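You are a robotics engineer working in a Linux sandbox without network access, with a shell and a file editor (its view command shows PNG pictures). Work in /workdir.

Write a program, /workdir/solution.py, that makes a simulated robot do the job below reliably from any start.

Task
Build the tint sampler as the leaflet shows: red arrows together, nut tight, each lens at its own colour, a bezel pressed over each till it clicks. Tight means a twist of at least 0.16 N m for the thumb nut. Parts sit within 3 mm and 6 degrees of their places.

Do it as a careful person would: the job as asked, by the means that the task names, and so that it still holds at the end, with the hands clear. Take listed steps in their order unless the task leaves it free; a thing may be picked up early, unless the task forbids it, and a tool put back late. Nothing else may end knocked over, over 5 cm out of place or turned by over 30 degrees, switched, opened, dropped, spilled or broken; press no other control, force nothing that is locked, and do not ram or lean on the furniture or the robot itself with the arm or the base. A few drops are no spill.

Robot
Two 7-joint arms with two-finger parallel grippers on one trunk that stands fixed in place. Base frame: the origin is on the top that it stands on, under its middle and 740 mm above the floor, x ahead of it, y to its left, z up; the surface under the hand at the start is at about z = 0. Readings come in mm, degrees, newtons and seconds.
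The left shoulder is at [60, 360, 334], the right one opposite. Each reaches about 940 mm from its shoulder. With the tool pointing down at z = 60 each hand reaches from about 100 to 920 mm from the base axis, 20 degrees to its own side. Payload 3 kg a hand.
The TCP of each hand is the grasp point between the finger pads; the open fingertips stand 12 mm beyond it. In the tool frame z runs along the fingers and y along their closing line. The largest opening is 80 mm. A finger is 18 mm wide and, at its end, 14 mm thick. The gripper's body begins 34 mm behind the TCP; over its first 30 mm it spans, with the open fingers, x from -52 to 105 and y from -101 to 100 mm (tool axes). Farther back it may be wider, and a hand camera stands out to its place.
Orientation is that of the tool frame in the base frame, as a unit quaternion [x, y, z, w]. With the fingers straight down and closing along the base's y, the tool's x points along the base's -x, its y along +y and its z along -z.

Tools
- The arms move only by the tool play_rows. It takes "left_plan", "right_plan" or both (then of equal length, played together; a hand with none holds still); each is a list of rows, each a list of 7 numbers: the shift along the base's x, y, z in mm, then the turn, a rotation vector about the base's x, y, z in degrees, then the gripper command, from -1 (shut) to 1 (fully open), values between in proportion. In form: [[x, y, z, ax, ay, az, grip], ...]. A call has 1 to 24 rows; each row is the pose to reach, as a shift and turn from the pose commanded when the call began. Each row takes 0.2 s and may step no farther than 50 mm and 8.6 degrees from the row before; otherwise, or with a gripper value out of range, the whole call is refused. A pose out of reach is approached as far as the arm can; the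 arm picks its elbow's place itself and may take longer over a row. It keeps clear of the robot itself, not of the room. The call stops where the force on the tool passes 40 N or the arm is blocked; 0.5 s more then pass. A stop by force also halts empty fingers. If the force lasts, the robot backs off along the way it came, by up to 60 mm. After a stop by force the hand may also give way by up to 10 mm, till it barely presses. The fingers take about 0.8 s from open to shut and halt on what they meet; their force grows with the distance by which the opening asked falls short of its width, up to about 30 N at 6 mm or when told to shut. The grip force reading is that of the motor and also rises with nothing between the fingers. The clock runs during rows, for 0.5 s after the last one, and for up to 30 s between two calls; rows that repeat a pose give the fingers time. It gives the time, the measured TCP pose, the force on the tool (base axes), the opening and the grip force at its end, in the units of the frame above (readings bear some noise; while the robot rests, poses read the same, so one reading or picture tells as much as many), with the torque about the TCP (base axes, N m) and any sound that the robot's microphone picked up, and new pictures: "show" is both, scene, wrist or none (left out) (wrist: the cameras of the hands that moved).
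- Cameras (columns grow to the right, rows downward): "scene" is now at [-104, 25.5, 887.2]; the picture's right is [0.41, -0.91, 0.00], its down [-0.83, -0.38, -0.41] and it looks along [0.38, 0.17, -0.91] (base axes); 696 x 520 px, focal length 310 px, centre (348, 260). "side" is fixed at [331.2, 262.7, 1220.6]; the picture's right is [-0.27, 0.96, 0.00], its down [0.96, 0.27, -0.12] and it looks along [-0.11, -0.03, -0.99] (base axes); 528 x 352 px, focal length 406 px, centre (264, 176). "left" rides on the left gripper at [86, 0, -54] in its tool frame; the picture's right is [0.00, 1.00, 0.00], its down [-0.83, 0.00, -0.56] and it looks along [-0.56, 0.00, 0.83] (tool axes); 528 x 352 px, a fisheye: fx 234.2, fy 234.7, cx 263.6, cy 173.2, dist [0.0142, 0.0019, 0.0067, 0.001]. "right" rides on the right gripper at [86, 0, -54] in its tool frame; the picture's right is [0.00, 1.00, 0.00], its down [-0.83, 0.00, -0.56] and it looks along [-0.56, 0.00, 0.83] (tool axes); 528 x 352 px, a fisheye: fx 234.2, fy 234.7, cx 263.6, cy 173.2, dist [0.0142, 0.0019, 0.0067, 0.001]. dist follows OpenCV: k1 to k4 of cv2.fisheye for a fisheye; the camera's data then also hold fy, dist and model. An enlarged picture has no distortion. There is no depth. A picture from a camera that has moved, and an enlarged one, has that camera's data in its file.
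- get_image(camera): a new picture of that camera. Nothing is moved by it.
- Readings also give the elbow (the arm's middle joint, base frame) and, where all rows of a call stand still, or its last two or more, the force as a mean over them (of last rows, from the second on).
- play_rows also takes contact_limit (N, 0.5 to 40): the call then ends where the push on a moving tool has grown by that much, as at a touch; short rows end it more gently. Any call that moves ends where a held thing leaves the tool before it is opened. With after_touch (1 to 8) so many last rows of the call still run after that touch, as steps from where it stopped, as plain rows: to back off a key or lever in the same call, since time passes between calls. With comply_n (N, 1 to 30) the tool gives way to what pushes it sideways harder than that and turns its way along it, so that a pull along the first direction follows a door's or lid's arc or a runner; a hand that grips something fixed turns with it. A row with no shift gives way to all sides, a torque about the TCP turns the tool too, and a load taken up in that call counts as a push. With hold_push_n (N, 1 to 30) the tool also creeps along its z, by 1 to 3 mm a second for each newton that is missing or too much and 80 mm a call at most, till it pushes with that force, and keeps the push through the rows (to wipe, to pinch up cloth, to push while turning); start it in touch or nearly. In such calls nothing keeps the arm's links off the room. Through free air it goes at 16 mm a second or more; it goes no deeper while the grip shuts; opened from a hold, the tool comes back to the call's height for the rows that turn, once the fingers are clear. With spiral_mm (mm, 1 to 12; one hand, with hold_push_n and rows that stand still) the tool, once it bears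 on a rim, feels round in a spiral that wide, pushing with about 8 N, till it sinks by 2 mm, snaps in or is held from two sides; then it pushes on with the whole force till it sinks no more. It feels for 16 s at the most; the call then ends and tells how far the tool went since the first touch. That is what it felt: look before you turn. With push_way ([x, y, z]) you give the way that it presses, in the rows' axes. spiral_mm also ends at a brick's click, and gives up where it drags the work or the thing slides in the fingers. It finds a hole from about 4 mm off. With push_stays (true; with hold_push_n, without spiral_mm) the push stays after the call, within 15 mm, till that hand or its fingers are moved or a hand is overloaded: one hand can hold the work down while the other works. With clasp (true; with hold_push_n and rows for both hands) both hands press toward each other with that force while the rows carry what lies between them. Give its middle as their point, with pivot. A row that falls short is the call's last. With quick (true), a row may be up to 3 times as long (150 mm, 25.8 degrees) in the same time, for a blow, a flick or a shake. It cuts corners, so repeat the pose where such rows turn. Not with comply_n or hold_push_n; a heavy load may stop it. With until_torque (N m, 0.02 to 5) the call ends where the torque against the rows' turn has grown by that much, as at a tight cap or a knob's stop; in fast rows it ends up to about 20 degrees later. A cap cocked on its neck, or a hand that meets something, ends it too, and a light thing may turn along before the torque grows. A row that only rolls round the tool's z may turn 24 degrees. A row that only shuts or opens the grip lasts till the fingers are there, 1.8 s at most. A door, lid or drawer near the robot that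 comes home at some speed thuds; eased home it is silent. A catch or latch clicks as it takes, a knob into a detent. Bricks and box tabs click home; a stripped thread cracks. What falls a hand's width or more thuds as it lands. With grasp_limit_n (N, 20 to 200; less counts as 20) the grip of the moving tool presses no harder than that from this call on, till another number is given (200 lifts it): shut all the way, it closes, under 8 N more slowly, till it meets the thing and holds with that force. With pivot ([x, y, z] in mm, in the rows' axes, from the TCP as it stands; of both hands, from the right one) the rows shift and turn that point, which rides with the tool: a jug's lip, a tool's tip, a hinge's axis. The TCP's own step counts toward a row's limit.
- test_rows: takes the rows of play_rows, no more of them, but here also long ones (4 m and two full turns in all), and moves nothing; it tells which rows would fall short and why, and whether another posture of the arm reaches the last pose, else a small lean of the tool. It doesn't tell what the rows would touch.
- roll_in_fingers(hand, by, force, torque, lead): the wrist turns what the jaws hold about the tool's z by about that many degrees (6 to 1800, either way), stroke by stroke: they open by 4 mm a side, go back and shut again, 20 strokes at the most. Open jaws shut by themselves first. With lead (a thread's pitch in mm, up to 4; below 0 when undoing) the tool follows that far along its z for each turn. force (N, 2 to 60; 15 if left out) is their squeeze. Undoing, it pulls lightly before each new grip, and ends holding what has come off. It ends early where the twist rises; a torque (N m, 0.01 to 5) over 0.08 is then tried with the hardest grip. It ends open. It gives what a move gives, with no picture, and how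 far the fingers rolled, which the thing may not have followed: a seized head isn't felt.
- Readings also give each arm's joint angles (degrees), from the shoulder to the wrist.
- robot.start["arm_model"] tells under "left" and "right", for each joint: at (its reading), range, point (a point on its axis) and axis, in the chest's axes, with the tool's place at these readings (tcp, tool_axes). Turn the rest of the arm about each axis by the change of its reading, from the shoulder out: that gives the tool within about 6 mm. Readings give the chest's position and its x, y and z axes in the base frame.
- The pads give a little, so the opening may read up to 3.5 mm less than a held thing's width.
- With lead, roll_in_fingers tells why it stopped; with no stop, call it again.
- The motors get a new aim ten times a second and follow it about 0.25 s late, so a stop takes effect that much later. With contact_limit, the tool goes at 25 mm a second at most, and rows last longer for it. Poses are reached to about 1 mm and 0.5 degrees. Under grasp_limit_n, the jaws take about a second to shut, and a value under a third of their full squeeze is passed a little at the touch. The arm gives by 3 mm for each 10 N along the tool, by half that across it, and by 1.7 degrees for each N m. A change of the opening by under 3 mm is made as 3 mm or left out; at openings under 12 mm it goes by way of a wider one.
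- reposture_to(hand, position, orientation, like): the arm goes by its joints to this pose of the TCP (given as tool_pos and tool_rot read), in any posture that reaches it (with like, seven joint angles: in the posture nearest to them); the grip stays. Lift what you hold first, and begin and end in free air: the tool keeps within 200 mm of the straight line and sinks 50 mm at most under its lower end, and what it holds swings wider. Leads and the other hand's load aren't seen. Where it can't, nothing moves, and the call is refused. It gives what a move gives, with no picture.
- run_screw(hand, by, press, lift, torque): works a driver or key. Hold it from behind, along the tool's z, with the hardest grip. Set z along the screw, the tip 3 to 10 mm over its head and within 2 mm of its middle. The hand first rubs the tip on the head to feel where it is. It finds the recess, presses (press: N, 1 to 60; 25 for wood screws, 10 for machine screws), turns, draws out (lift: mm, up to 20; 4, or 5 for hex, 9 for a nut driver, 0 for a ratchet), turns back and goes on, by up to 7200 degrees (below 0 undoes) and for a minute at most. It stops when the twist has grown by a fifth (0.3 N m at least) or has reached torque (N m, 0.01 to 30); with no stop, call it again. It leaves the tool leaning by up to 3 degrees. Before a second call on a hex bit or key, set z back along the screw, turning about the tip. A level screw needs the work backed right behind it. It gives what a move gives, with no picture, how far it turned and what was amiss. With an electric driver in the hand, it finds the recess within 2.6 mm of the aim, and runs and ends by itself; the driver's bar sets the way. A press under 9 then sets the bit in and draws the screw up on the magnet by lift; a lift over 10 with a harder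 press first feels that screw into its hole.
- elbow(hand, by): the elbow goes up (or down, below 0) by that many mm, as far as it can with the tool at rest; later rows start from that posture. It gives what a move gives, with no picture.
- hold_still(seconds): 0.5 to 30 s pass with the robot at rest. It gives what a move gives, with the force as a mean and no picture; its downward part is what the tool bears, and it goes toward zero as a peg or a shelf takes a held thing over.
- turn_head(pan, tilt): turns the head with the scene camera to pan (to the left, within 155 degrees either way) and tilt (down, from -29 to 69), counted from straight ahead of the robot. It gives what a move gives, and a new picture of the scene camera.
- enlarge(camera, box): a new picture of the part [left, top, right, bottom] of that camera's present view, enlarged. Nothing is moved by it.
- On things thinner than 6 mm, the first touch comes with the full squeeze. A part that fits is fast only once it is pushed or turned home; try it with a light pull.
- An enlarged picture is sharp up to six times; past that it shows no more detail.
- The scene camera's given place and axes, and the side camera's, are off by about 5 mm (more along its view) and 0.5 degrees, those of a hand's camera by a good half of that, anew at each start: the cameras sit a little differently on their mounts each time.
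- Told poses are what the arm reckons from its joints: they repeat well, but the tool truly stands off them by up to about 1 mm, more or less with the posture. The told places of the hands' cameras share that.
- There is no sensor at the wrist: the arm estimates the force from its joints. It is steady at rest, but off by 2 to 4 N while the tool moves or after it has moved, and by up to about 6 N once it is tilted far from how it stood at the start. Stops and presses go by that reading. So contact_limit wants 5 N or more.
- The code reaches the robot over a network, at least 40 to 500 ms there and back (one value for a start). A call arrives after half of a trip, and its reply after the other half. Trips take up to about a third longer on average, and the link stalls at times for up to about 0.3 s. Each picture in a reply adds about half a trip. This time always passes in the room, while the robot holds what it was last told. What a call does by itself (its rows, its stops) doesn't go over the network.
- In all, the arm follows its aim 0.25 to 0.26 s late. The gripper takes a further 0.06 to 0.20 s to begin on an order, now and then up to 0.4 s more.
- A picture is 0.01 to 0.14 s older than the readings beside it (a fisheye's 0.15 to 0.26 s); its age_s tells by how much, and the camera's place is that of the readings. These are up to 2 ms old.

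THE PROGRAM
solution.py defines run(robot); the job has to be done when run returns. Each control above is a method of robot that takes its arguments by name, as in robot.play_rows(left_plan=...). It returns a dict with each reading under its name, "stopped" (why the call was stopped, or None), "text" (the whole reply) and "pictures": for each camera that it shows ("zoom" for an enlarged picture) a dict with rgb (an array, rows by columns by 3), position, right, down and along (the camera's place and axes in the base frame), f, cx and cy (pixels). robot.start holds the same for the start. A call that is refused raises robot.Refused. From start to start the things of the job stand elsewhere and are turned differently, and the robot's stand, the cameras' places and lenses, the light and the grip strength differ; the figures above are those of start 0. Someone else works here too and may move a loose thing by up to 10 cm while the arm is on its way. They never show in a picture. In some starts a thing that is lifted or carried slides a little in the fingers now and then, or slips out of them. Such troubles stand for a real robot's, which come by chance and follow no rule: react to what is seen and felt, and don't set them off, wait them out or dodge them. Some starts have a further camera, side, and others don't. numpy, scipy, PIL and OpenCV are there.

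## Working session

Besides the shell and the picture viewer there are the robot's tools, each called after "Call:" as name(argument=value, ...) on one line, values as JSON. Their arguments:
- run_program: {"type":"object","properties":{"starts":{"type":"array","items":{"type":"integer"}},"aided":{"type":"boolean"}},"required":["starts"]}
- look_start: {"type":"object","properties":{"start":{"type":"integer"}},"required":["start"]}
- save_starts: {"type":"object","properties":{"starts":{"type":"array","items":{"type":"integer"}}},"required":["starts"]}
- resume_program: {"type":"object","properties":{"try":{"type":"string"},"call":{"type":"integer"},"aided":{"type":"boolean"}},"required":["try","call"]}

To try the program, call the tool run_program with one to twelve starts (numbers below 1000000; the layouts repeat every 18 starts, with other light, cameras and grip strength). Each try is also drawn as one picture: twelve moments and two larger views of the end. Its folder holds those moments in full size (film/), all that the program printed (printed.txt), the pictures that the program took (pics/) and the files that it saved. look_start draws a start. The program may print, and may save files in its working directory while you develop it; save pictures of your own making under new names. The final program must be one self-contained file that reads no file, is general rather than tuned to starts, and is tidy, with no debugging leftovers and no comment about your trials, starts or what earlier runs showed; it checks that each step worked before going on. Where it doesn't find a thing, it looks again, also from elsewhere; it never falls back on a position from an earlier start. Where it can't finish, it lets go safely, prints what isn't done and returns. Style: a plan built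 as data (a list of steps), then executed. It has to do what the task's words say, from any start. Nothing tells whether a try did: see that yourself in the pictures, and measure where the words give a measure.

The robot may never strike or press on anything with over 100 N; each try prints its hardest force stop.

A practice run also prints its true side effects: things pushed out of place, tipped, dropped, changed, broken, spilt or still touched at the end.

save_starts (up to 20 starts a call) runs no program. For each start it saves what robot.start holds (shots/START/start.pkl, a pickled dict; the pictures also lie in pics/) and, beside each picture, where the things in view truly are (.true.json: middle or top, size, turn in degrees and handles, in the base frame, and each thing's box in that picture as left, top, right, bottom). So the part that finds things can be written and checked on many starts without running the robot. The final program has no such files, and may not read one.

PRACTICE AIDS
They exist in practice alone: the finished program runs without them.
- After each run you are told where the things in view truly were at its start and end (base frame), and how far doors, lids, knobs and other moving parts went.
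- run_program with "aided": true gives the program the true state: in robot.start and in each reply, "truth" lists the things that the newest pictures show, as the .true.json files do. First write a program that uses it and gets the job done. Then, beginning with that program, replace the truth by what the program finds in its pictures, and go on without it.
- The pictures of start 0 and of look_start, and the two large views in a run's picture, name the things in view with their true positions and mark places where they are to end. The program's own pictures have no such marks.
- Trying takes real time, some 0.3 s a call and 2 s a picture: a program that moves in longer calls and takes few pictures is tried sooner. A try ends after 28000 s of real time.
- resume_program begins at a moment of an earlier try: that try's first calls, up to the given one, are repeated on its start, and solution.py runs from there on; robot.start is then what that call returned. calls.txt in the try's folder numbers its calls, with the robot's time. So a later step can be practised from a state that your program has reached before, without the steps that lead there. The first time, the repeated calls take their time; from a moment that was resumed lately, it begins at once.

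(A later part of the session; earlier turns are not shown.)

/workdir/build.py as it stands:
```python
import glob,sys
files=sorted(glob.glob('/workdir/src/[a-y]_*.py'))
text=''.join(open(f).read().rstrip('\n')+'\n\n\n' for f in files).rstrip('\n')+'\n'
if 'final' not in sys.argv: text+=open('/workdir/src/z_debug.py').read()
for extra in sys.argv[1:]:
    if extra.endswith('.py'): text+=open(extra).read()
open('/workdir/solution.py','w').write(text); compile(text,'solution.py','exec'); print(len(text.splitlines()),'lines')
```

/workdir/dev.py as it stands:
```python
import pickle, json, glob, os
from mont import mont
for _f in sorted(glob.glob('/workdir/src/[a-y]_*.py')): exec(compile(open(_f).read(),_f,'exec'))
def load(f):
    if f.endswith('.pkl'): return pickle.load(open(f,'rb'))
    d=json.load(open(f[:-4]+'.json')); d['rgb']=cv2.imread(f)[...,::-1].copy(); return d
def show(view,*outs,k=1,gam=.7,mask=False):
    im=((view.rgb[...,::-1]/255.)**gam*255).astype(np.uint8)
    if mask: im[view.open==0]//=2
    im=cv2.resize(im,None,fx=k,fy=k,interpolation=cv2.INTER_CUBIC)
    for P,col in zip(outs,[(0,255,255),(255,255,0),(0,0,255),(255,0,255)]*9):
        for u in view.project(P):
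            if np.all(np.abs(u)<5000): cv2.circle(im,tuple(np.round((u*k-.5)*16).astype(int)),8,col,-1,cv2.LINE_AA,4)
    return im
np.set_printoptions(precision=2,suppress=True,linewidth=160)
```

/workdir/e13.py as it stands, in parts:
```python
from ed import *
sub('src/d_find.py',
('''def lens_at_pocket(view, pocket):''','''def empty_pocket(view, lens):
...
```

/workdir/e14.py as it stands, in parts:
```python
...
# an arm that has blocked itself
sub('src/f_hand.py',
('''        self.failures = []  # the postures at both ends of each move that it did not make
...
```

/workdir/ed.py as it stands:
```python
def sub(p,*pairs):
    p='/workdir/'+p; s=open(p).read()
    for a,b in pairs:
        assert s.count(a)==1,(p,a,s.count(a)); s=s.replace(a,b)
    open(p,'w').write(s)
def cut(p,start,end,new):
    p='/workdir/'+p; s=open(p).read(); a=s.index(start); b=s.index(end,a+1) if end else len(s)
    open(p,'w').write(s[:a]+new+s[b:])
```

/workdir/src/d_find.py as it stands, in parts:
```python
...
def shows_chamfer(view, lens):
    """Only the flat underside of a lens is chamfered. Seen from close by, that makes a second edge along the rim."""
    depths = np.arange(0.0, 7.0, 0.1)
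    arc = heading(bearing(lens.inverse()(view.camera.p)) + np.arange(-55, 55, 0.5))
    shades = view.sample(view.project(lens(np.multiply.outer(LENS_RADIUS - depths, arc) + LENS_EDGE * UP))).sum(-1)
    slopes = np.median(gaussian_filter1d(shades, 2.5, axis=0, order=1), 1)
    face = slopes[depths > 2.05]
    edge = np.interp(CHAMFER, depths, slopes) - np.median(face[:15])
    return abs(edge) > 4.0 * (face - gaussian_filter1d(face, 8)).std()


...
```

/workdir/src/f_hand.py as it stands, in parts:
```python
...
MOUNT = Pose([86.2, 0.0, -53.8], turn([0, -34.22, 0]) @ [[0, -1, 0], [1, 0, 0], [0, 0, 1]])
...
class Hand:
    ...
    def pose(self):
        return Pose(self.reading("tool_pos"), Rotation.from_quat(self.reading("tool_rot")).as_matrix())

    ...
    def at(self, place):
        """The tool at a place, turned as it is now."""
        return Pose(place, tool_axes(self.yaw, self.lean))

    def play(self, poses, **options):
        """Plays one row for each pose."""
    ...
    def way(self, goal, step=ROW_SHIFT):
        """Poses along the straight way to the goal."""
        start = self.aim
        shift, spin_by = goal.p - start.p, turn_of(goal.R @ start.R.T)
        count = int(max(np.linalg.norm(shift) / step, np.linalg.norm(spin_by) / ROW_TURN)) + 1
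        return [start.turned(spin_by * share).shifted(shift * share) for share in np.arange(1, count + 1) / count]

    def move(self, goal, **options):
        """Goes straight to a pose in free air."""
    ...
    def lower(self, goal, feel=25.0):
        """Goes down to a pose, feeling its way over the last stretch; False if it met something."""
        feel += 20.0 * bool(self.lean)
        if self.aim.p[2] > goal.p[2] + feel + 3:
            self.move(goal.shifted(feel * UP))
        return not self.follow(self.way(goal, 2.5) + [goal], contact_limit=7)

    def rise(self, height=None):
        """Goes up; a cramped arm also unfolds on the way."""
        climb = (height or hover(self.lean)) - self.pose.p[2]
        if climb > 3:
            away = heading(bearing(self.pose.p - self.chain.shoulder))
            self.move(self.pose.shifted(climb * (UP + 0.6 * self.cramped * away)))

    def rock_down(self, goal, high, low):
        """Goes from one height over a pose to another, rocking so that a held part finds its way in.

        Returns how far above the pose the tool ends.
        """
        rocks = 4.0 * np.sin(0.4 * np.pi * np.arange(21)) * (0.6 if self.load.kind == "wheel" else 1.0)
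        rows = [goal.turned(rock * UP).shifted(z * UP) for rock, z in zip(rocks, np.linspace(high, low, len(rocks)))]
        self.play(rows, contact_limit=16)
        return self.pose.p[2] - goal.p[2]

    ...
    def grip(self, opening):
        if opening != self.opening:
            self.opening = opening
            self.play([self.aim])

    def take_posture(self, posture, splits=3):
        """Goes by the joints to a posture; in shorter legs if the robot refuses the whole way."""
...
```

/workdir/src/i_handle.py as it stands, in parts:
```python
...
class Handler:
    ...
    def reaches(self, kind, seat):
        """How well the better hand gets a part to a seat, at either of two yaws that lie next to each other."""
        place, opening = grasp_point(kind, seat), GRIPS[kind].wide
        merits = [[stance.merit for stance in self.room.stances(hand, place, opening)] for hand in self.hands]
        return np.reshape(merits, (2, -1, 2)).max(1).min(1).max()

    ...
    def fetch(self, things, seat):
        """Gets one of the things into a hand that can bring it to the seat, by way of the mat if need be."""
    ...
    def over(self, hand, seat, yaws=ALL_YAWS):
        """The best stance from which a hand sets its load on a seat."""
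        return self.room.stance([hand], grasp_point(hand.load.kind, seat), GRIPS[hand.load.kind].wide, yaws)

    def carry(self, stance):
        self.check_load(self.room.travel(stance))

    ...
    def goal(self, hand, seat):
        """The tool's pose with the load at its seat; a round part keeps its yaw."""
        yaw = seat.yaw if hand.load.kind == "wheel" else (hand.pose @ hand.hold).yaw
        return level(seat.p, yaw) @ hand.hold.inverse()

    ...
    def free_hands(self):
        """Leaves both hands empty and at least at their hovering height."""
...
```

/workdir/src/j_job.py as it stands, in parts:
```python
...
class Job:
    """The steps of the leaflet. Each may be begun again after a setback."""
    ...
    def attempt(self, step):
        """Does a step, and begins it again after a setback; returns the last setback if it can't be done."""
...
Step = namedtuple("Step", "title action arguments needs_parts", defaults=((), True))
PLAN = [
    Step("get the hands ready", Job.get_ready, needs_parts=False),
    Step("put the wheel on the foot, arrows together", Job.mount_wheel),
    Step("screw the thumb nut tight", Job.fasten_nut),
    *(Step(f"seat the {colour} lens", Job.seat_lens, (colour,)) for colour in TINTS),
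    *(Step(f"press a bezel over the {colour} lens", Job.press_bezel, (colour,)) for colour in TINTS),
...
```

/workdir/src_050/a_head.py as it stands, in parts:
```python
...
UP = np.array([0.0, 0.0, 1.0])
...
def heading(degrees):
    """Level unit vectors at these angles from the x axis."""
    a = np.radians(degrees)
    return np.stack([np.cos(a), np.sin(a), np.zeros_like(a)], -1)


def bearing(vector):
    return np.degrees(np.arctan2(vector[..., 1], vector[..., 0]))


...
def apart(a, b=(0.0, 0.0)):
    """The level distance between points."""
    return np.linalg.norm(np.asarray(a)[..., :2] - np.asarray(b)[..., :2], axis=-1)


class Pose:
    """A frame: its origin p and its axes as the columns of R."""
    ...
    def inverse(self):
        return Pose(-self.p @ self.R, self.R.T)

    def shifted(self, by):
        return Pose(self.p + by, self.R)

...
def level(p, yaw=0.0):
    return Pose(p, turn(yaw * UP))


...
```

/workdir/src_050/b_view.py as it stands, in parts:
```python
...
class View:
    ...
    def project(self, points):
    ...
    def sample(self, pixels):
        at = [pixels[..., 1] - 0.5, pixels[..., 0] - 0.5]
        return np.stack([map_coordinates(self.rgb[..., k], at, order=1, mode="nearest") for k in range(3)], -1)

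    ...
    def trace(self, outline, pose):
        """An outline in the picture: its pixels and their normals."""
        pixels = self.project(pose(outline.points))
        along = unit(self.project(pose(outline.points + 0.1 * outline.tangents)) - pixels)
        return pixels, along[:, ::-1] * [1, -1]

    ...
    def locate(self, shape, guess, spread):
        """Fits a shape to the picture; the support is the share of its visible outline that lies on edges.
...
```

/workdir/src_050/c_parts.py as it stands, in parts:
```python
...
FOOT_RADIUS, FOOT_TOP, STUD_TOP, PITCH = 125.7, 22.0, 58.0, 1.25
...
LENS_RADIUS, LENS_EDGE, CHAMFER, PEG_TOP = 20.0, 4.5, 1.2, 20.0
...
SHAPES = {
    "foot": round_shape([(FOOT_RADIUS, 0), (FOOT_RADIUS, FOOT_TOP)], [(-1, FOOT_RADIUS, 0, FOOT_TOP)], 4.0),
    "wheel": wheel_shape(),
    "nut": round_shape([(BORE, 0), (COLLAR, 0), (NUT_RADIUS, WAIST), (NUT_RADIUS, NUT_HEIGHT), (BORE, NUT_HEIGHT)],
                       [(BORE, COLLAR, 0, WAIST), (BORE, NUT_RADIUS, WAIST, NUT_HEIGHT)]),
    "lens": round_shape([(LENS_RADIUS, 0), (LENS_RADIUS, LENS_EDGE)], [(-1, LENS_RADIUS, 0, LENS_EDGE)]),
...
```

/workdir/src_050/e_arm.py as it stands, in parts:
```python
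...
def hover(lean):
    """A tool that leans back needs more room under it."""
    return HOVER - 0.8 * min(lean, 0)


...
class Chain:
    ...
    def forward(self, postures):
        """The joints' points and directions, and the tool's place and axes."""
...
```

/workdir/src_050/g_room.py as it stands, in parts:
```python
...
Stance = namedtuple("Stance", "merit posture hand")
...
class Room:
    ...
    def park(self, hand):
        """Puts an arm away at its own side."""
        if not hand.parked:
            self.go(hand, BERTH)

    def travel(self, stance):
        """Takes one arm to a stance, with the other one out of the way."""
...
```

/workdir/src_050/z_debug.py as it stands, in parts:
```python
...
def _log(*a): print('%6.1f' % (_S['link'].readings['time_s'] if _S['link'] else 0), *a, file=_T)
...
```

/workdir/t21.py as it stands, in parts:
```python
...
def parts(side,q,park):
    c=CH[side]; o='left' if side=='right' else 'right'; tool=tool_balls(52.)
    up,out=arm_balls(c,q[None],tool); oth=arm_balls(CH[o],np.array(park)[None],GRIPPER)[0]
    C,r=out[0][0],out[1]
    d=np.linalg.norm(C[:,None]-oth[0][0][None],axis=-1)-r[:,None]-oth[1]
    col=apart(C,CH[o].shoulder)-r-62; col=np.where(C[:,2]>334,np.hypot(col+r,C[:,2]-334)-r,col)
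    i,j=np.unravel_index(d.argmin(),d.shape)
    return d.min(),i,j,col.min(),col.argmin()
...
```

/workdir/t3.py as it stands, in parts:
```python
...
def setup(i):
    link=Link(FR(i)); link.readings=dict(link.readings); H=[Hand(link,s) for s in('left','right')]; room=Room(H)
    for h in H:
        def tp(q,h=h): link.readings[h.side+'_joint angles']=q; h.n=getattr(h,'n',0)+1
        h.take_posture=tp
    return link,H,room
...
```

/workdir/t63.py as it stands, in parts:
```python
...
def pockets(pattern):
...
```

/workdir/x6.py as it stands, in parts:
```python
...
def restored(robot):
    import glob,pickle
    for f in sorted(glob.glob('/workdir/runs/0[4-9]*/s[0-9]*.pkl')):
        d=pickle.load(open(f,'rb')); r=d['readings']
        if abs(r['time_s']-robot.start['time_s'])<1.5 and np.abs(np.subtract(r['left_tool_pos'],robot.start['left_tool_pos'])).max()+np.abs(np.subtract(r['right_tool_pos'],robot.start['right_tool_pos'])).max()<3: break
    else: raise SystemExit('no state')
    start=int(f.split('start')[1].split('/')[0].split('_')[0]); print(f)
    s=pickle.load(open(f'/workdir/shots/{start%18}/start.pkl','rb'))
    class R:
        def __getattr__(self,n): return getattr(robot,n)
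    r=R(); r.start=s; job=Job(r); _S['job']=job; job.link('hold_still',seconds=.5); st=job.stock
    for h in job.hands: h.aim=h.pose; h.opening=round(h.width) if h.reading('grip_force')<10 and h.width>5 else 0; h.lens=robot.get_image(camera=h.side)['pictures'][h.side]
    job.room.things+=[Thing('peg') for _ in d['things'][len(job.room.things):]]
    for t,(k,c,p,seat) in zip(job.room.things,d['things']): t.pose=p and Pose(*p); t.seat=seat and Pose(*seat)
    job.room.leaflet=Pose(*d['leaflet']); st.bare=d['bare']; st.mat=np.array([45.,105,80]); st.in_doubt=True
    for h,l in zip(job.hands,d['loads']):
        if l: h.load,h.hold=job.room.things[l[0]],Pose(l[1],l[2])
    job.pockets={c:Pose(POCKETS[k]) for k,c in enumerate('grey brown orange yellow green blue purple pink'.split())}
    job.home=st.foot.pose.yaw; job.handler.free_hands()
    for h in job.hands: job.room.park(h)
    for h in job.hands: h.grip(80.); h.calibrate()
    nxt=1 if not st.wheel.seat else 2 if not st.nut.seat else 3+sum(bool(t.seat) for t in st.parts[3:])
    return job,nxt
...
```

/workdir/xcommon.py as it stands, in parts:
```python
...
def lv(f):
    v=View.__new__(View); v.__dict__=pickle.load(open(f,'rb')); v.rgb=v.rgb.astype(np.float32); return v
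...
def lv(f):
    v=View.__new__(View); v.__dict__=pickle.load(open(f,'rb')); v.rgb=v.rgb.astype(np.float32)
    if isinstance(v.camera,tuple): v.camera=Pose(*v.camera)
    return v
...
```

View /workdir/v/a.png

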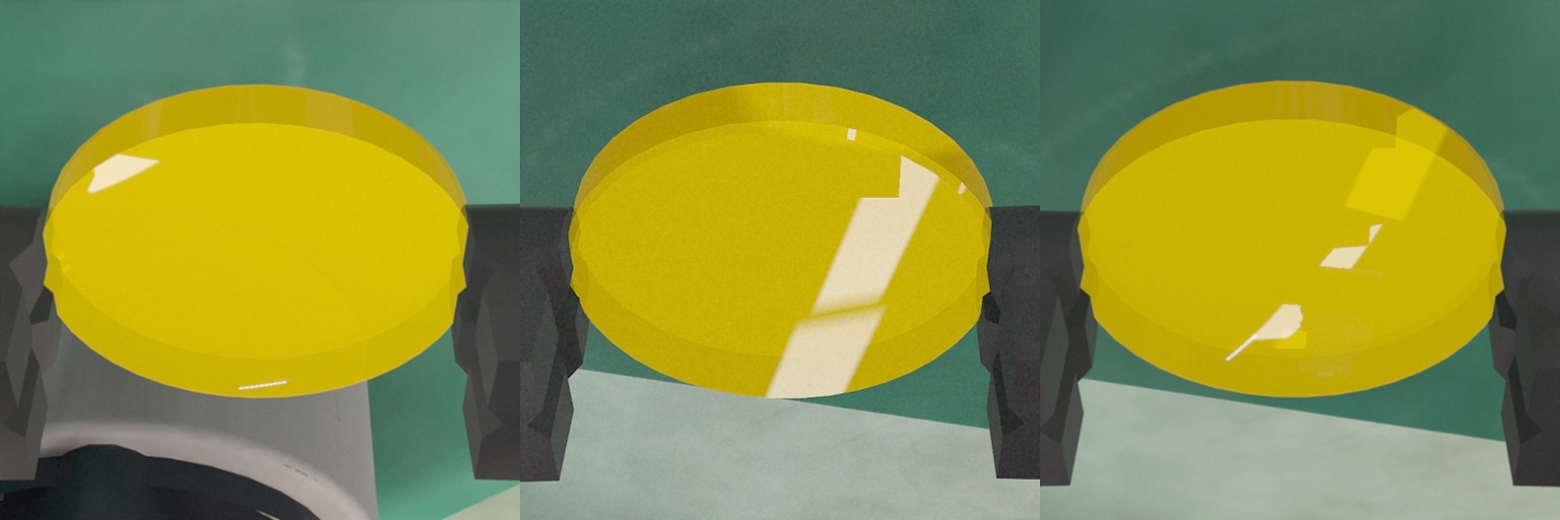

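```bash
cd /workdir; cat > t71.py <<'E'
from xcommon import *
import re
rows=[]
for tr in sorted(glob.glob('runs/0[45]*/trace.txt')):
    for l in open(tr):
        m=re.search(r'chamfer (\w+) (v\d+_chamfer)',l)
        if not m: continue
        v=lv(os.path.dirname(tr)+'/'+m[2]+'.pkl'); v.open[:]=1
        tool=v.camera@MOUNT.inverse(); guess=level(tool([0,0,12.4]),0)
        # mask the fingers as the program does
        v2=lv(os.path.dirname(tr)+'/v%03d_hold.pkl'%(int(m[2][1:4])-1))
        lens=v2.locate(SHAPES['lens'],guess,np.array([2,2,2,1.5,1.5,.1])).pose
        depths = np.arange(0.0, 7.0, 0.1)
        arc = heading(bearing(lens.inverse()(v.camera.p)) + np.arange(-55, 55, 0.5))
        shades = v.sample(v.project(lens(np.multiply.outer(LENS_RADIUS - depths, arc) + LENS_EDGE * UP))).sum(-1)
        slopes = np.median(gaussian_filter1d(shades, 2.5, axis=0, order=1), 1)
        face = slopes[depths > 2.05]
        edge = np.interp(CHAMFER, depths, slopes) - np.median(face[:15]); sd=(face - gaussian_filter1d(face, 8)).std()
        rows.append((abs(edge)/sd,m[1],tr[5:19],m[2][:4],1000*abs(edge)/np.median(shades),1000*sd/np.median(shades),(1000*slopes[6:22:2]/np.median(shades)).round(1)))
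for r in sorted(rows,key=lambda r:r[0]): print('%.1f %s %s %s rel %.2f sd %.2f'%r[:6],r[6])
E
python t71.py
```

```text
0.0 False 051_start1120/ v028 rel 0.00 sd 0.22 [ 0.6  0.1 -0.1 -0.1  0.  -0.3 -0.2  0.1]
0.1 False 051_start1105/ v034 rel 0.01 sd 0.08 [ 0.2 -0.1 -0.1 -0.1 -0.1  0.1  0.  -0. ]
0.1 False 047_start1121/ v038 rel 0.02 sd 0.15 [ 0.5 -0.1 -0.3 -0.   0.1 -0.  -0.1 -0.1]
0.2 False 051_start1114/ v040 rel 0.23 sd 1.50 [-0.4 -0.3  0.4  0.4 -0.1 -0.4 -0.8 -0.8]
0.3 False 051_start1120/ v045 rel 0.18 sd 0.54 [ 0.2  0.3  0.1 -0.3 -0.2 -0.7  0.1 -0. ]
0.4 False 052_start9/tra v027 rel 0.04 sd 0.10 [ 0.3 -0.1 -0.   0.   0.1 -0.1 -0.   0.1]
0.4 False 051_start1114/ v029 rel 0.04 sd 0.10 [0.8 0.2 0.1 0.2 0.2 0.4 0.1 0.2]
0.4 False 051_start1114/ v071 rel 0.34 sd 0.78 [-0.4  1.8  1.5  0.6  0.4 -0.1  0.3  0.3]
0.7 False 051_start1114/ v049 rel 0.15 sd 0.20 [1.5 0.8 0.8 0.3 0.5 0.3 0.1 0.1]
0.8 False 052_start9/tra v055 rel 0.20 sd 0.26 [ 1.1  0.4  0.2 -0.   0.1 -0.2 -0.1  0.6]
0.8 False 051_start1119/ v059 rel 0.20 sd 0.24 [ 1.2  0.4 -0.   0.2 -0.1 -0.3 -0.3  0.1]
0.9 False 051_start1119/ v069 rel 0.29 sd 0.34 [ 1.3  0.3  0.  -0.3 -0.3 -0.6 -0.4 -0.2]
0.9 False 051_start1121/ v028 rel 0.14 sd 0.15 [ 1.1  0.2  0.1  0.2  0.4  0.3  0.2 -0.1]
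0.9 False 051_start1105/ v029 rel 0.23 sd 0.25 [ 0.7  0.1 -0.   0.1 -0.1  0.   0.1 -0.1]
1.0 False 051_start1105/ v043 rel 0.33 sd 0.32 [ 1.  -0.7 -0.7 -0.4 -0.3 -0.6 -0.4 -0. ]
1.2 False 051_start1119/ v033 rel 0.27 sd 0.23 [-0.2 -0.   0.1  0.1 -0.1 -0.  -0.1  0.1]
1.3 False 052_start9/tra v037 rel 0.52 sd 0.41 [-0.2 -0.6 -0.9 -0.8 -1.2 -1.3 -1.1 -1.5]
2.1 False 047_start1119/ v031 rel 0.40 sd 0.19 [ 0.1 -0.2  0.   0.5  0.3  0.5 -0.2 -0.4]
2.2 False 051_start1114/ v061 rel 0.65 sd 0.30 [2.2 0.5 1.  0.9 1.  0.4 0.2 0.4]
2.4 False 051_start1105/ v130 rel 0.66 sd 0.27 [ 1.5 -0.4 -0.5 -0.5 -0.3 -0.4 -0.1  0.2]
2.6 False 051_start1119/ v037 rel 0.90 sd 0.35 [ 0.1 -0.2  0.1  0.8  0.4  0.3  0.1 -0.4]
2.7 False 047_start1121/ v029 rel 0.36 sd 0.13 [1.  0.3 0.3 0.4 0.3 0.2 0.2 0.1]
3.1 False 051_start1119/ v064 rel 1.00 sd 0.33 [ 0.2 -0.4  0.3  0.6  0.1 -0.2 -0.1 -0.8]
3.9 True 052_start9/tra v019 rel 0.35 sd 0.09 [ 0.5  0.2  0.1  0.1  0.   0.  -0.1 -0.2]
16.4 True 051_start1119/ v054 rel 7.30 sd 0.45 [2.3 3.2 5.1 7.2 5.4 2.1 0.7 0.3]
16.9 True 052_start9/tra v023 rel 4.45 sd 0.26 [ 1.1  2.3  4.4  4.2  1.7 -0.4 -1.2 -0.7]
17.5 True 051_start1119/ v029 rel 6.87 sd 0.39 [1.6 3.3 6.  6.7 4.6 1.6 0.5 0. ]
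19.6 True 051_start1114/ v045 rel 6.57 sd 0.33 [ 1.7  3.   5.7  6.3  4.9  1.7  0.1 -0.8]
27.4 True 047_start1121/ v034 rel 6.87 sd 0.25 [1.1 3.1 6.2 7.1 5.  2.3 0.5 0. ]
28.1 True 051_start1119/ v025 rel 9.64 sd 0.34 [ 1.8  4.1  8.6  9.5  6.9  2.8  1.  -0.1]
28.2 True 047_start1119/ v039 rel 10.39 sd 0.37 [ 2.6  4.5  9.2 10.6  7.3  2.6  0.6  0.1]
29.4 True 051_start1120/ v024 rel 9.68 sd 0.33 [ 1.4  2.6  6.1  9.8 12.2 10.8  4.5  1.1]
34.8 True 051_start1105/ v039 rel 8.95 sd 0.26 [2.6 4.2 7.4 8.8 6.1 2.4 0.8 0.2]
36.9 True 051_start1120/ v041 rel 13.10 sd 0.35 [ 2.9  5.9 11.9 12.9  9.2  4.2  1.3  0.4]
39.8 True 051_start1105/ v025 rel 5.99 sd 0.15 [ 2.3  3.3  5.3  5.9  3.6  1.3  0.2 -0.4]
42.1 True 047_start1119/ v026 rel 11.47 sd 0.27 [ 2.9  5.9 10.6 11.5  7.5  2.1  0.8  0.5]
49.1 True 051_start1114/ v057 rel 13.46 sd 0.27 [ 3.7  6.2 11.9 13.4  8.3  3.1  0.4  0. ]
70.3 True 051_start1121/ v024 rel 10.11 sd 0.14 [ 1.9  4.6  8.1 10.1  6.2  2.   0.4  0.1]
73.2 True 047_start1121/ v052 rel 12.49 sd 0.17 [ 3.2  5.7 11.4 12.4  8.4  3.4  0.9  0.1]
83.1 True 047_start1121/ v025 rel 13.04 sd 0.16 [ 2.2  4.9 11.1 13.   8.6  3.   0.5 -0.1]
```

```bash
cd /workdir; cat > e15.py <<'E'
from ed import *
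sub('src/d_find.py',('''    return abs(edge) > 4.0 * (face - gaussian_filter1d(face, 8)).std()''','''    return abs(edge) > max(4.0 * (face - gaussian_filter1d(face, 8)).std(), 0.0018 * np.median(shades))'''))
sub('x6.py',('''job.home=st.foot.pose.yaw; job.handler.free_hands()
    for h in job.hands: job.room.park(h)
''','''job.home=st.foot.pose.yaw
    job.attempt(Step('clear',Job.stand_clear,needs_parts=False))
'''))
E
python e15.py; python build.py x6.py; ls runs/051_start1121/s45* runs/051_start1120/s44* runs/051_start1105/s46* runs/051_start1113/s70[34]*
```

```text
2085 lines
runs/051_start1105/s464.pkl
runs/051_start1113/s703.pkl
runs/051_start1113/s704.pkl
runs/051_start1120/s440.pkl
runs/051_start1120/s441.pkl
runs/051_start1121/s454.pkl
```

Call:
resume_program(try="051_start1113", call=703)

```text
start 1113: the program crashed; ended at 1540 s after 0 calls; force stops 0; side effects: none; picture: runs/053_start1113/film.png
truly, at the start (base frame, mm): sampler foot middle [297.0, 261.0, 29.0], turned -93.0 degrees; lens wheel middle [353.0, 638.0, 12.0], turned 158.0 degrees; tinted lens disc middle [304.0, 17.0, 23.0], turned -85.0 degrees; tinted lens disc middle [233.0, -52.0, 23.0], turned -86.0 degrees; tinted lens disc middle [300.0, -125.0, 23.0], turned -90.0 degrees; tinted lens disc middle [230.0, 85.0, 23.0], turned -90.0 degrees; tinted lens disc middle [230.0, -125.0, 23.0], turned -90.0 degrees; tinted lens disc middle [293.0, -60.0, 23.0], turned -84.0 degrees; tinted lens disc middle [237.0, 10.0, 23.0], turned -98.0 degrees; tinted lens disc middle [297.0, 90.0, 23.0], turned -88.0 degrees; thumb nut middle [469.0, 359.0, 8.0], turned 132.0 degrees; bezel ring middle [417.0, 64.0, 5.0], turned -43.0 degrees; bezel ring middle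 [454.0, -207.0, 5.0], turned -151.0 degrees; bezel ring middle [314.0, -244.0, 5.0], turned -1.0 degrees; bezel ring middle [476.0, -45.0, 5.0], turned -166.0 degrees; bezel ring middle [592.0, -79.0, 5.0], turned -136.0 degrees
truly, at the end (base frame, mm): sampler foot middle [297.0, 262.0, 29.0], turned -93.0 degrees; lens wheel middle [297.0, 262.0, 34.0], turned -93.0 degrees; tinted lens disc middle [224.0, 231.0, 31.0], turned 56.0 degrees; tinted lens disc middle [270.0, 190.0, 31.0], turned 61.0 degrees; tinted lens disc middle [324.0, 186.0, 29.0], turned -151.0 degrees; tinted lens disc middle [370.0, 227.0, 29.0], turned 121.0 degrees; tinted lens disc middle [550.0, 640.0, 3.0], turned -130.0 degrees; tinted lens disc middle [293.0, -60.0, 23.0], turned -84.0 degrees; tinted lens disc middle [563.0, -290.0, 3.0], turned 63.0 degrees; tinted lens disc middle [297.0, 90.0, 23.0], turned -88.0 degrees; thumb nut middle [297.0, 262.0, 54.0], turned 47.0 degrees; bezel ring middle [417.0, 64.0, 5.0], turned -43.0 degrees; bezel ring middle [454.0, -207.0, 5.0], turned -151.0 degrees; bezel ring middle [314.0, -244.0, 5.0], turned -1.0 degrees; bezel ring middle [476.0, -45.0, 5.0], turned -166.0 degrees; bezel ring middle [592.0, -79.0, 5.0], turned -136.0 degrees
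no state
```

```bash
cd /workdir; cat > x12.py <<'E'


# ---- practice: get the left arm cramped, and see whether it gets out again
def _cramp(job,q0,q1):
    h=job.hands[0]; job.room.travel(Stance(1,np.array(q0,float),h)); h.grip(52.)
    h.lower(h.at([*h.pose.p[:2],47.5])); _log('low',h.posture,h.pose.p)
    for k in range(3): h.grip(39.); h.grip(52.); _log('grip',h.posture)
    try: h.take_posture(np.array(q1,float))
    except Setback as e: _log('posture',e)
    _log('now',h.posture,h.pose.p)
def _show(job): _log('free',job.hands[0].posture,job.hands[0].pose.p,job.hands[0].cramped)
PLAN[1:-2]=[Step('cramp',_cramp,([102,11,-75,162,-144,-18,4],[58.0,11.8,-39.0,167.4,-116.5,-7.8,-31.8])),Step('show',_show),
 Step('cramp',_cramp,([102,11,-75,162,-144,-18,4],[52.0,11.8,-34.0,168.4,-106.5,-6.8,-41.8])),Step('show',_show)]
E
python build.py x12.py
```

```text
2066 lines
```

Call:
run_program(starts=[33])

```text
start 33: the program ran to its end; ended at 94 s after 55 calls; force stops 0; side effects: none; picture: runs/054_start33/film.png
truly, at the start (base frame, mm): sampler foot middle [297.0, 261.0, 29.0], turned -93.0 degrees; lens wheel middle [353.0, 638.0, 12.0], turned 158.0 degrees; tinted lens disc middle [304.0, 17.0, 23.0], turned -85.0 degrees; tinted lens disc middle [233.0, -52.0, 23.0], turned -86.0 degrees; tinted lens disc middle [300.0, -125.0, 23.0], turned -90.0 degrees; tinted lens disc middle [230.0, 85.0, 23.0], turned -90.0 degrees; tinted lens disc middle [230.0, -125.0, 23.0], turned -90.0 degrees; tinted lens disc middle [293.0, -60.0, 23.0], turned -84.0 degrees; tinted lens disc middle [237.0, 10.0, 23.0], turned -98.0 degrees; tinted lens disc middle [297.0, 90.0, 23.0], turned -88.0 degrees; thumb nut middle [469.0, 359.0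, 8.0], turned 132.0 degrees; bezel ring middle [417.0, 64.0, 5.0], turned -43.0 degrees; bezel ring middle [454.0, -207.0, 5.0], turned -151.0 degrees; bezel ring middle [314.0, -244.0, 5.0], turned -1.0 degrees; bezel ring middle [476.0, -45.0, 5.0], turned -166.0 degrees; bezel ring middle [592.0, -79.0, 5.0], turned -136.0 degrees
truly, at the end (base frame, mm): sampler foot middle [297.0, 261.0, 29.0], turned -93.0 degrees; lens wheel middle [353.0, 638.0, 12.0], turned 158.0 degrees; tinted lens disc middle [304.0, 17.0, 23.0], turned -85.0 degrees; tinted lens disc middle [233.0, -52.0, 23.0], turned -86.0 degrees; tinted lens disc middle [300.0, -125.0, 23.0], turned -90.0 degrees; tinted lens disc middle [230.0, 85.0, 23.0], turned -90.0 degrees; tinted lens disc middle [230.0, -125.0, 23.0], turned -90.0 degrees; tinted lens disc middle [293.0, -60.0, 23.0], turned -84.0 degrees; tinted lens disc middle [237.0, 10.0, 23.0], turned -98.0 degrees; tinted lens disc middle [297.0, 90.0, 23.0], turned -88.0 degrees; thumb nut middle [469.0, 359.0, 8.0], turned 132.0 degrees; bezel ring middle [417.0, 64.0, 5.0], turned -43.0 degrees; bezel ring middle [454.0, -207.0, 5.0], turned -151.0 degrees; bezel ring middle [314.0, -244.0, 5.0], turned -1.0 degrees; bezel ring middle [476.0, -45.0, 5.0], turned -166.0 degrees; bezel ring middle [592.0, -79.0, 5.0], turned -136.0 degrees
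The tint sampler is built.
```

```bash
cd /workdir; d=$(ls -d runs/*_start33 | tail -1); echo $d; grep -v "round\|survey" $d/trace.txt | cut -c1-200
```

```text
runs/054_start33
   0.0 == STEP get the hands ready call 0
  17.9   calibrate True [ 85.74   1.77 -54.54]
  17.9   calibrate True [ 87.1   -1.91 -54.24]
  17.9 == STEP cramp call 9
  36.9   travel left merit 1.0 [430. 640. 400.] yaw -150 [ -35.  -17.   -2.  127.   -1.   70. -186.]
  51.2   travel left merit 1.0 [224. 228.  89.] yaw -169 [ 101.   11.  -74.  162. -143.  -18.    3.]
  58.2 low [  57.3   12.4  -37.7  166.3 -118.1   -8.6  -30.3] [224.8 227.6  47.6]
  60.5 grip [  57.2   12.4  -37.6  166.3 -118.1   -8.6  -30.3]
  62.9 grip [  57.2   12.4  -37.6  166.3 -118.1   -8.6  -30.3]
  65.2 grip [  57.1   12.4  -37.5  166.3 -118.1   -8.6  -30.3]
  66.2 now [  56.3   11.6  -37.2  167.2 -117.9   -7.5  -30.2] [223.5 230.6  47.6]
  66.2 == STEP show call 41
  68.0 free [ 102.8   11.1  -75.9  162.1 -144.9  -18.3    5.3] [223.5 230.7  89.8] False
  68.0 == STEP cramp call 42
  69.0   travel left merit 1.0 [224. 228.  89.] yaw -169 [ 102.   11.  -75.  162. -144.  -18.    5.]
  73.8 low [  56.4   11.9  -36.6  166.5 -118.6   -7.9  -29.4] [224.7 227.6  47.6]
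  76.4 grip [  56.4   11.9  -36.6  166.5 -118.6   -7.9  -29.4]
  78.9 grip [  56.4   11.9  -36.5  166.5 -118.6   -7.9  -29.4]
  81.3 grip [  56.3   12.   -36.5  166.5 -118.6   -7.9  -29.4]
  82.5 now [  50.9   11.5  -32.9  168.5 -106.9   -6.2  -41.4] [229.1 225.1  43.6]
  82.5 == STEP show call 52
  84.5 free [ 100.4   13.1  -74.7  161.2 -140.   -20.     0.9] [229.9 225.1  90. ] False
  84.5 == STEP leave the sampler facing as it did call 53
  84.5 == STEP take the hands clear call 53
```

```bash
cd /workdir; cat > x12.py <<'E'


# ---- practice: get the left arm cramped, and see whether it gets out again
def _cramp(job,q0,inward):
    h=job.hands[0]; h.failures.clear(); job.room.travel(Stance(1,np.array(q0,float),h)); h.grip(52.)
    h.lower(h.at([*h.pose.p[:2],47.5]))
    away=heading(bearing(h.pose.p-h.chain.shoulder)); h.play(h.way(h.aim.shifted(-inward*away),1.0))
    _log('now',h.posture,h.pose.p); h.cramped=False
def _show(job): _log('free',job.hands[0].posture,job.hands[0].pose.p,job.hands[0].cramped); job.hands[0].failures.clear(); job.room.park(job.hands[0])
PLAN[1:-2]=[s for q,d in (([102,11,-75,162,-144,-18,4],3),([102,11,-75,162,-144,-18,4],8),([102,11,-75,162,-144,-18,4],20),([-24,11,75,162,145,-18,-86],12)) for s in (Step('cramp',_cramp,(q,d)),Step('show',_show))]
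E
python build.py x12.py
```

```text
2063 lines
```

Call:
run_program(starts=[33])

```text
start 33: the program ran to its end; ended at 145 s after 62 calls; force stops 0; side effects: none; picture: runs/055_start33/film.png
truly, at the start (base frame, mm): sampler foot middle [297.0, 261.0, 29.0], turned -93.0 degrees; lens wheel middle [353.0, 638.0, 12.0], turned 158.0 degrees; tinted lens disc middle [304.0, 17.0, 23.0], turned -85.0 degrees; tinted lens disc middle [233.0, -52.0, 23.0], turned -86.0 degrees; tinted lens disc middle [300.0, -125.0, 23.0], turned -90.0 degrees; tinted lens disc middle [230.0, 85.0, 23.0], turned -90.0 degrees; tinted lens disc middle [230.0, -125.0, 23.0], turned -90.0 degrees; tinted lens disc middle [293.0, -60.0, 23.0], turned -84.0 degrees; tinted lens disc middle [237.0, 10.0, 23.0], turned -98.0 degrees; tinted lens disc middle [297.0, 90.0, 23.0], turned -88.0 degrees; thumb nut middle [469.0, 359.0, 8.0], turned 132.0 degrees; bezel ring middle [417.0, 64.0, 5.0], turned -43.0 degrees; bezel ring middle [454.0, -207.0, 5.0], turned -151.0 degrees; bezel ring middle [314.0, -244.0, 5.0], turned -1.0 degrees; bezel ring middle [476.0, -45.0, 5.0], turned -166.0 degrees; bezel ring middle [592.0, -79.0, 5.0], turned -136.0 degrees
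truly, at the end (base frame, mm): sampler foot middle [297.0, 261.0, 29.0], turned -93.0 degrees; lens wheel middle [353.0, 638.0, 12.0], turned 158.0 degrees; tinted lens disc middle [304.0, 17.0, 23.0], turned -85.0 degrees; tinted lens disc middle [233.0, -52.0, 23.0], turned -86.0 degrees; tinted lens disc middle [300.0, -125.0, 23.0], turned -90.0 degrees; tinted lens disc middle [230.0, 85.0, 23.0], turned -90.0 degrees; tinted lens disc middle [230.0, -125.0, 23.0], turned -90.0 degrees; tinted lens disc middle [293.0, -60.0, 23.0], turned -84.0 degrees; tinted lens disc middle [237.0, 10.0, 23.0], turned -98.0 degrees; tinted lens disc middle [297.0, 90.0, 23.0], turned -88.0 degrees; thumb nut middle [469.0, 359.0, 8.0], turned 132.0 degrees; bezel ring middle [417.0, 64.0, 5.0], turned -43.0 degrees; bezel ring middle [454.0, -207.0, 5.0], turned -151.0 degrees; bezel ring middle [314.0, -244.0, 5.0], turned -1.0 degrees; bezel ring middle [476.0, -45.0, 5.0], turned -166.0 degrees; bezel ring middle [592.0, -79.0, 5.0], turned -136.0 degrees
The tint sampler is built.
```

```bash
cd /workdir; d=$(ls -d runs/*_start33 | tail -1); echo $d; grep -v "round\|survey" $d/trace.txt | cut -c1-170 | head -60
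```

```text
runs/055_start33
   0.0 == STEP get the hands ready call 0
  16.5   calibrate True [ 85.73   1.77 -54.54]
  16.5   calibrate True [ 87.1   -1.92 -54.25]
  16.5 == STEP cramp call 9
  34.8   travel left merit 1.0 [430. 640. 400.] yaw -150 [ -35.  -17.   -2.  127.   -1.   70. -187.]
  49.2   travel left merit 1.0 [225. 228.  89.] yaw -169 [ 103.   11.  -77.  162. -142.  -18.    1.]
  56.4 now [  54.9   11.4  -36.4  167.5 -116.3   -7.7  -33.2] [222.7 229.7  47.9]
  56.4 == STEP show call 34
  58.3 free [ 101.8   10.5  -75.9  162.5 -143.8  -18.2    2.7] [222.5 229.8  90. ] False
  66.9 == STEP cramp call 37
  75.4   travel left merit 1.0 [225. 228.  90.] yaw -169 [ 103.   11.  -77.  162. -143.  -18.    2.]
  82.4 now [  52.    10.6  -33.8  168.3 -117.    -6.4  -32.7] [219.3 232.8  47.7]
  82.4 == STEP show call 42
  84.2 free [ 101.5    9.7  -74.   162.3 -147.8  -17.6    8.3] [219.6 232.3  89.6] False
  93.0 == STEP cramp call 45
 101.5   travel left merit 1.0 [225. 228.  89.] yaw -169 [ 103.   12.  -77.  162. -142.  -18.    2.]
 111.2 now [  43.2    9.   -26.4  169.8 -119.7   -4.6  -31.8] [210.  239.8  47.9]
 111.2 == STEP show call 50
 113.3 free [ 100.2    6.4  -70.2  163.1 -157.4  -16.    19.6] [209.9 239.8  89.6] False
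 122.0 == STEP cramp call 53
 130.0   travel left merit 1.0 [221. 226.  90.] yaw 10 [-24.  11.  75. 162. 145. -18. -86.]
 137.7 now [ 29.8   9.9  30.8 168.9 119.   -5.7 -49.2] [212.1 234.3  47.7]
 137.7 == STEP show call 59
 139.4 free [-30.4  11.3  84.2 164.8 140.8 -18.4 -78.8] [211.8 234.5  90.3] False
 145.1 == STEP leave the sampler facing as it did call 62
 145.1 == STEP take the hands clear call 62
```

```bash
cd /workdir; python - <<'E'
from t3 import *
link,H,room=setup(15); c=H[0].chain
a=np.array([58.0,11.8,-39.0,167.4,-116.5,-7.8,-31.8]); b=np.array([102,11,-75,162,-144,-18,4.])
P,_,p,A=c.forward(a+np.linspace(0,1,9)[:,None]*(b-a)); print(p.round(1)); print([round(Pose([0,0,0],R).tilt,1) for R in A])
E
cat > e16.py <<'E'
from ed import *
cut('src/f_hand.py','    def rise(self','    def rock_down','''    def rise(self, height=None):
        """Goes up. An arm that has got in its own way unfolds as it rises, or else goes back by its joints."""
        climb, cramped = (height or hover(self.lean)) - self.pose.p[2], self.cramped
        away = 0.6 * cramped * heading(bearing(self.pose.p - self.chain.shoulder))
        try:
            if climb > 3:
                self.move(self.pose.shifted(climb * (UP + away)))
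        except Setback:
            if not cramped:
                raise
            self.take_posture(self.taken)

''')
E
python e16.py
cat > x13.py <<'E'


# ---- practice: leave lenses leaning on the foot or the tray, or the grey one on the wheel, as after a slip
_r13=np.random.default_rng()
def _strand(job,colour,where):
    H,st,room=job.handler,job.stock,job.room; lens=st.lenses[colour]
    if lens.pose.p[2]<15 or _S.get(colour): return
    w=st.wheel.pose; pegs=np.array([t.pose.p for t in room.things if t.kind=='peg']); c=pegs.mean(0)
    axes=np.linalg.svd((pegs-c)[:,:2])[2]; along,across=(np.array([*a,0]) for a in axes)
    for k in range(200):
        a=_r13.uniform(0,360)
        if where=='foot': p=w.p*[1,1,0]+(FOOT_RADIUS+_r13.uniform(3,9))*heading(np.array(a))+24*UP
        if where=='tray': p=c+_r13.choice([-1,1])*_r13.uniform(70,76)*across+_r13.uniform(-110,110)*along+12*UP
        if where=='wheel': p=w(_r13.uniform(55,90)*heading(np.array(a)))*[1,1,0]+33*UP
        others=[t for t in st.parts[3:] if t is not lens]
        if min(apart(p,t.pose.p) for t in others)<(55 if where!='tray' else 44) or (where=='tray' and apart(p,w.p)<FOOT_RADIUS+30): continue
        if where=='wheel' and apart(p,(w@job.pockets[colour]).p)<60: continue
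        if H.reaches('lens',Pose(p))>10: break
    else: return _log('  no place')
    h,_=H.fetch([lens],Pose(p)); H.carry(H.over(h,Pose(p))); h.lower(H.goal(h,Pose(p))); h.grip(56.); _S[colour]=1
    _log('  DROP',colour,where,p); h.load=None; h.rise()
    lens.pose=level((w@job.pockets[colour]).p); st.in_doubt=True
_plan=[]
for c,where in (('grey','wheel'),('purple','foot'),('pink','tray'),('brown','foot'),('green','tray')):
    _plan+=[Step('strand '+c,_strand,(c,where)),Step(f'seat the {c} lens',Job.seat_lens,(c,))]
PLAN[3:-2]=_plan
E
python build.py x13.py
```

```text
[[223.3 230.6  47.5]
 [223.2 229.1  51.9]
 [223.1 227.9  56.5]
 [223.  227.   61.4]
 [223.  226.4  66.5]
 [223.1 226.2  71.9]
 [223.4 226.2  77.5]
 [223.9 226.6  83.4]
 [224.6 227.2  89.4]]
[179.6, 179.8, 179.6, 179.5, 179.3, 179.3, 179.4, 179.5, 179.6]
2084 lines
```

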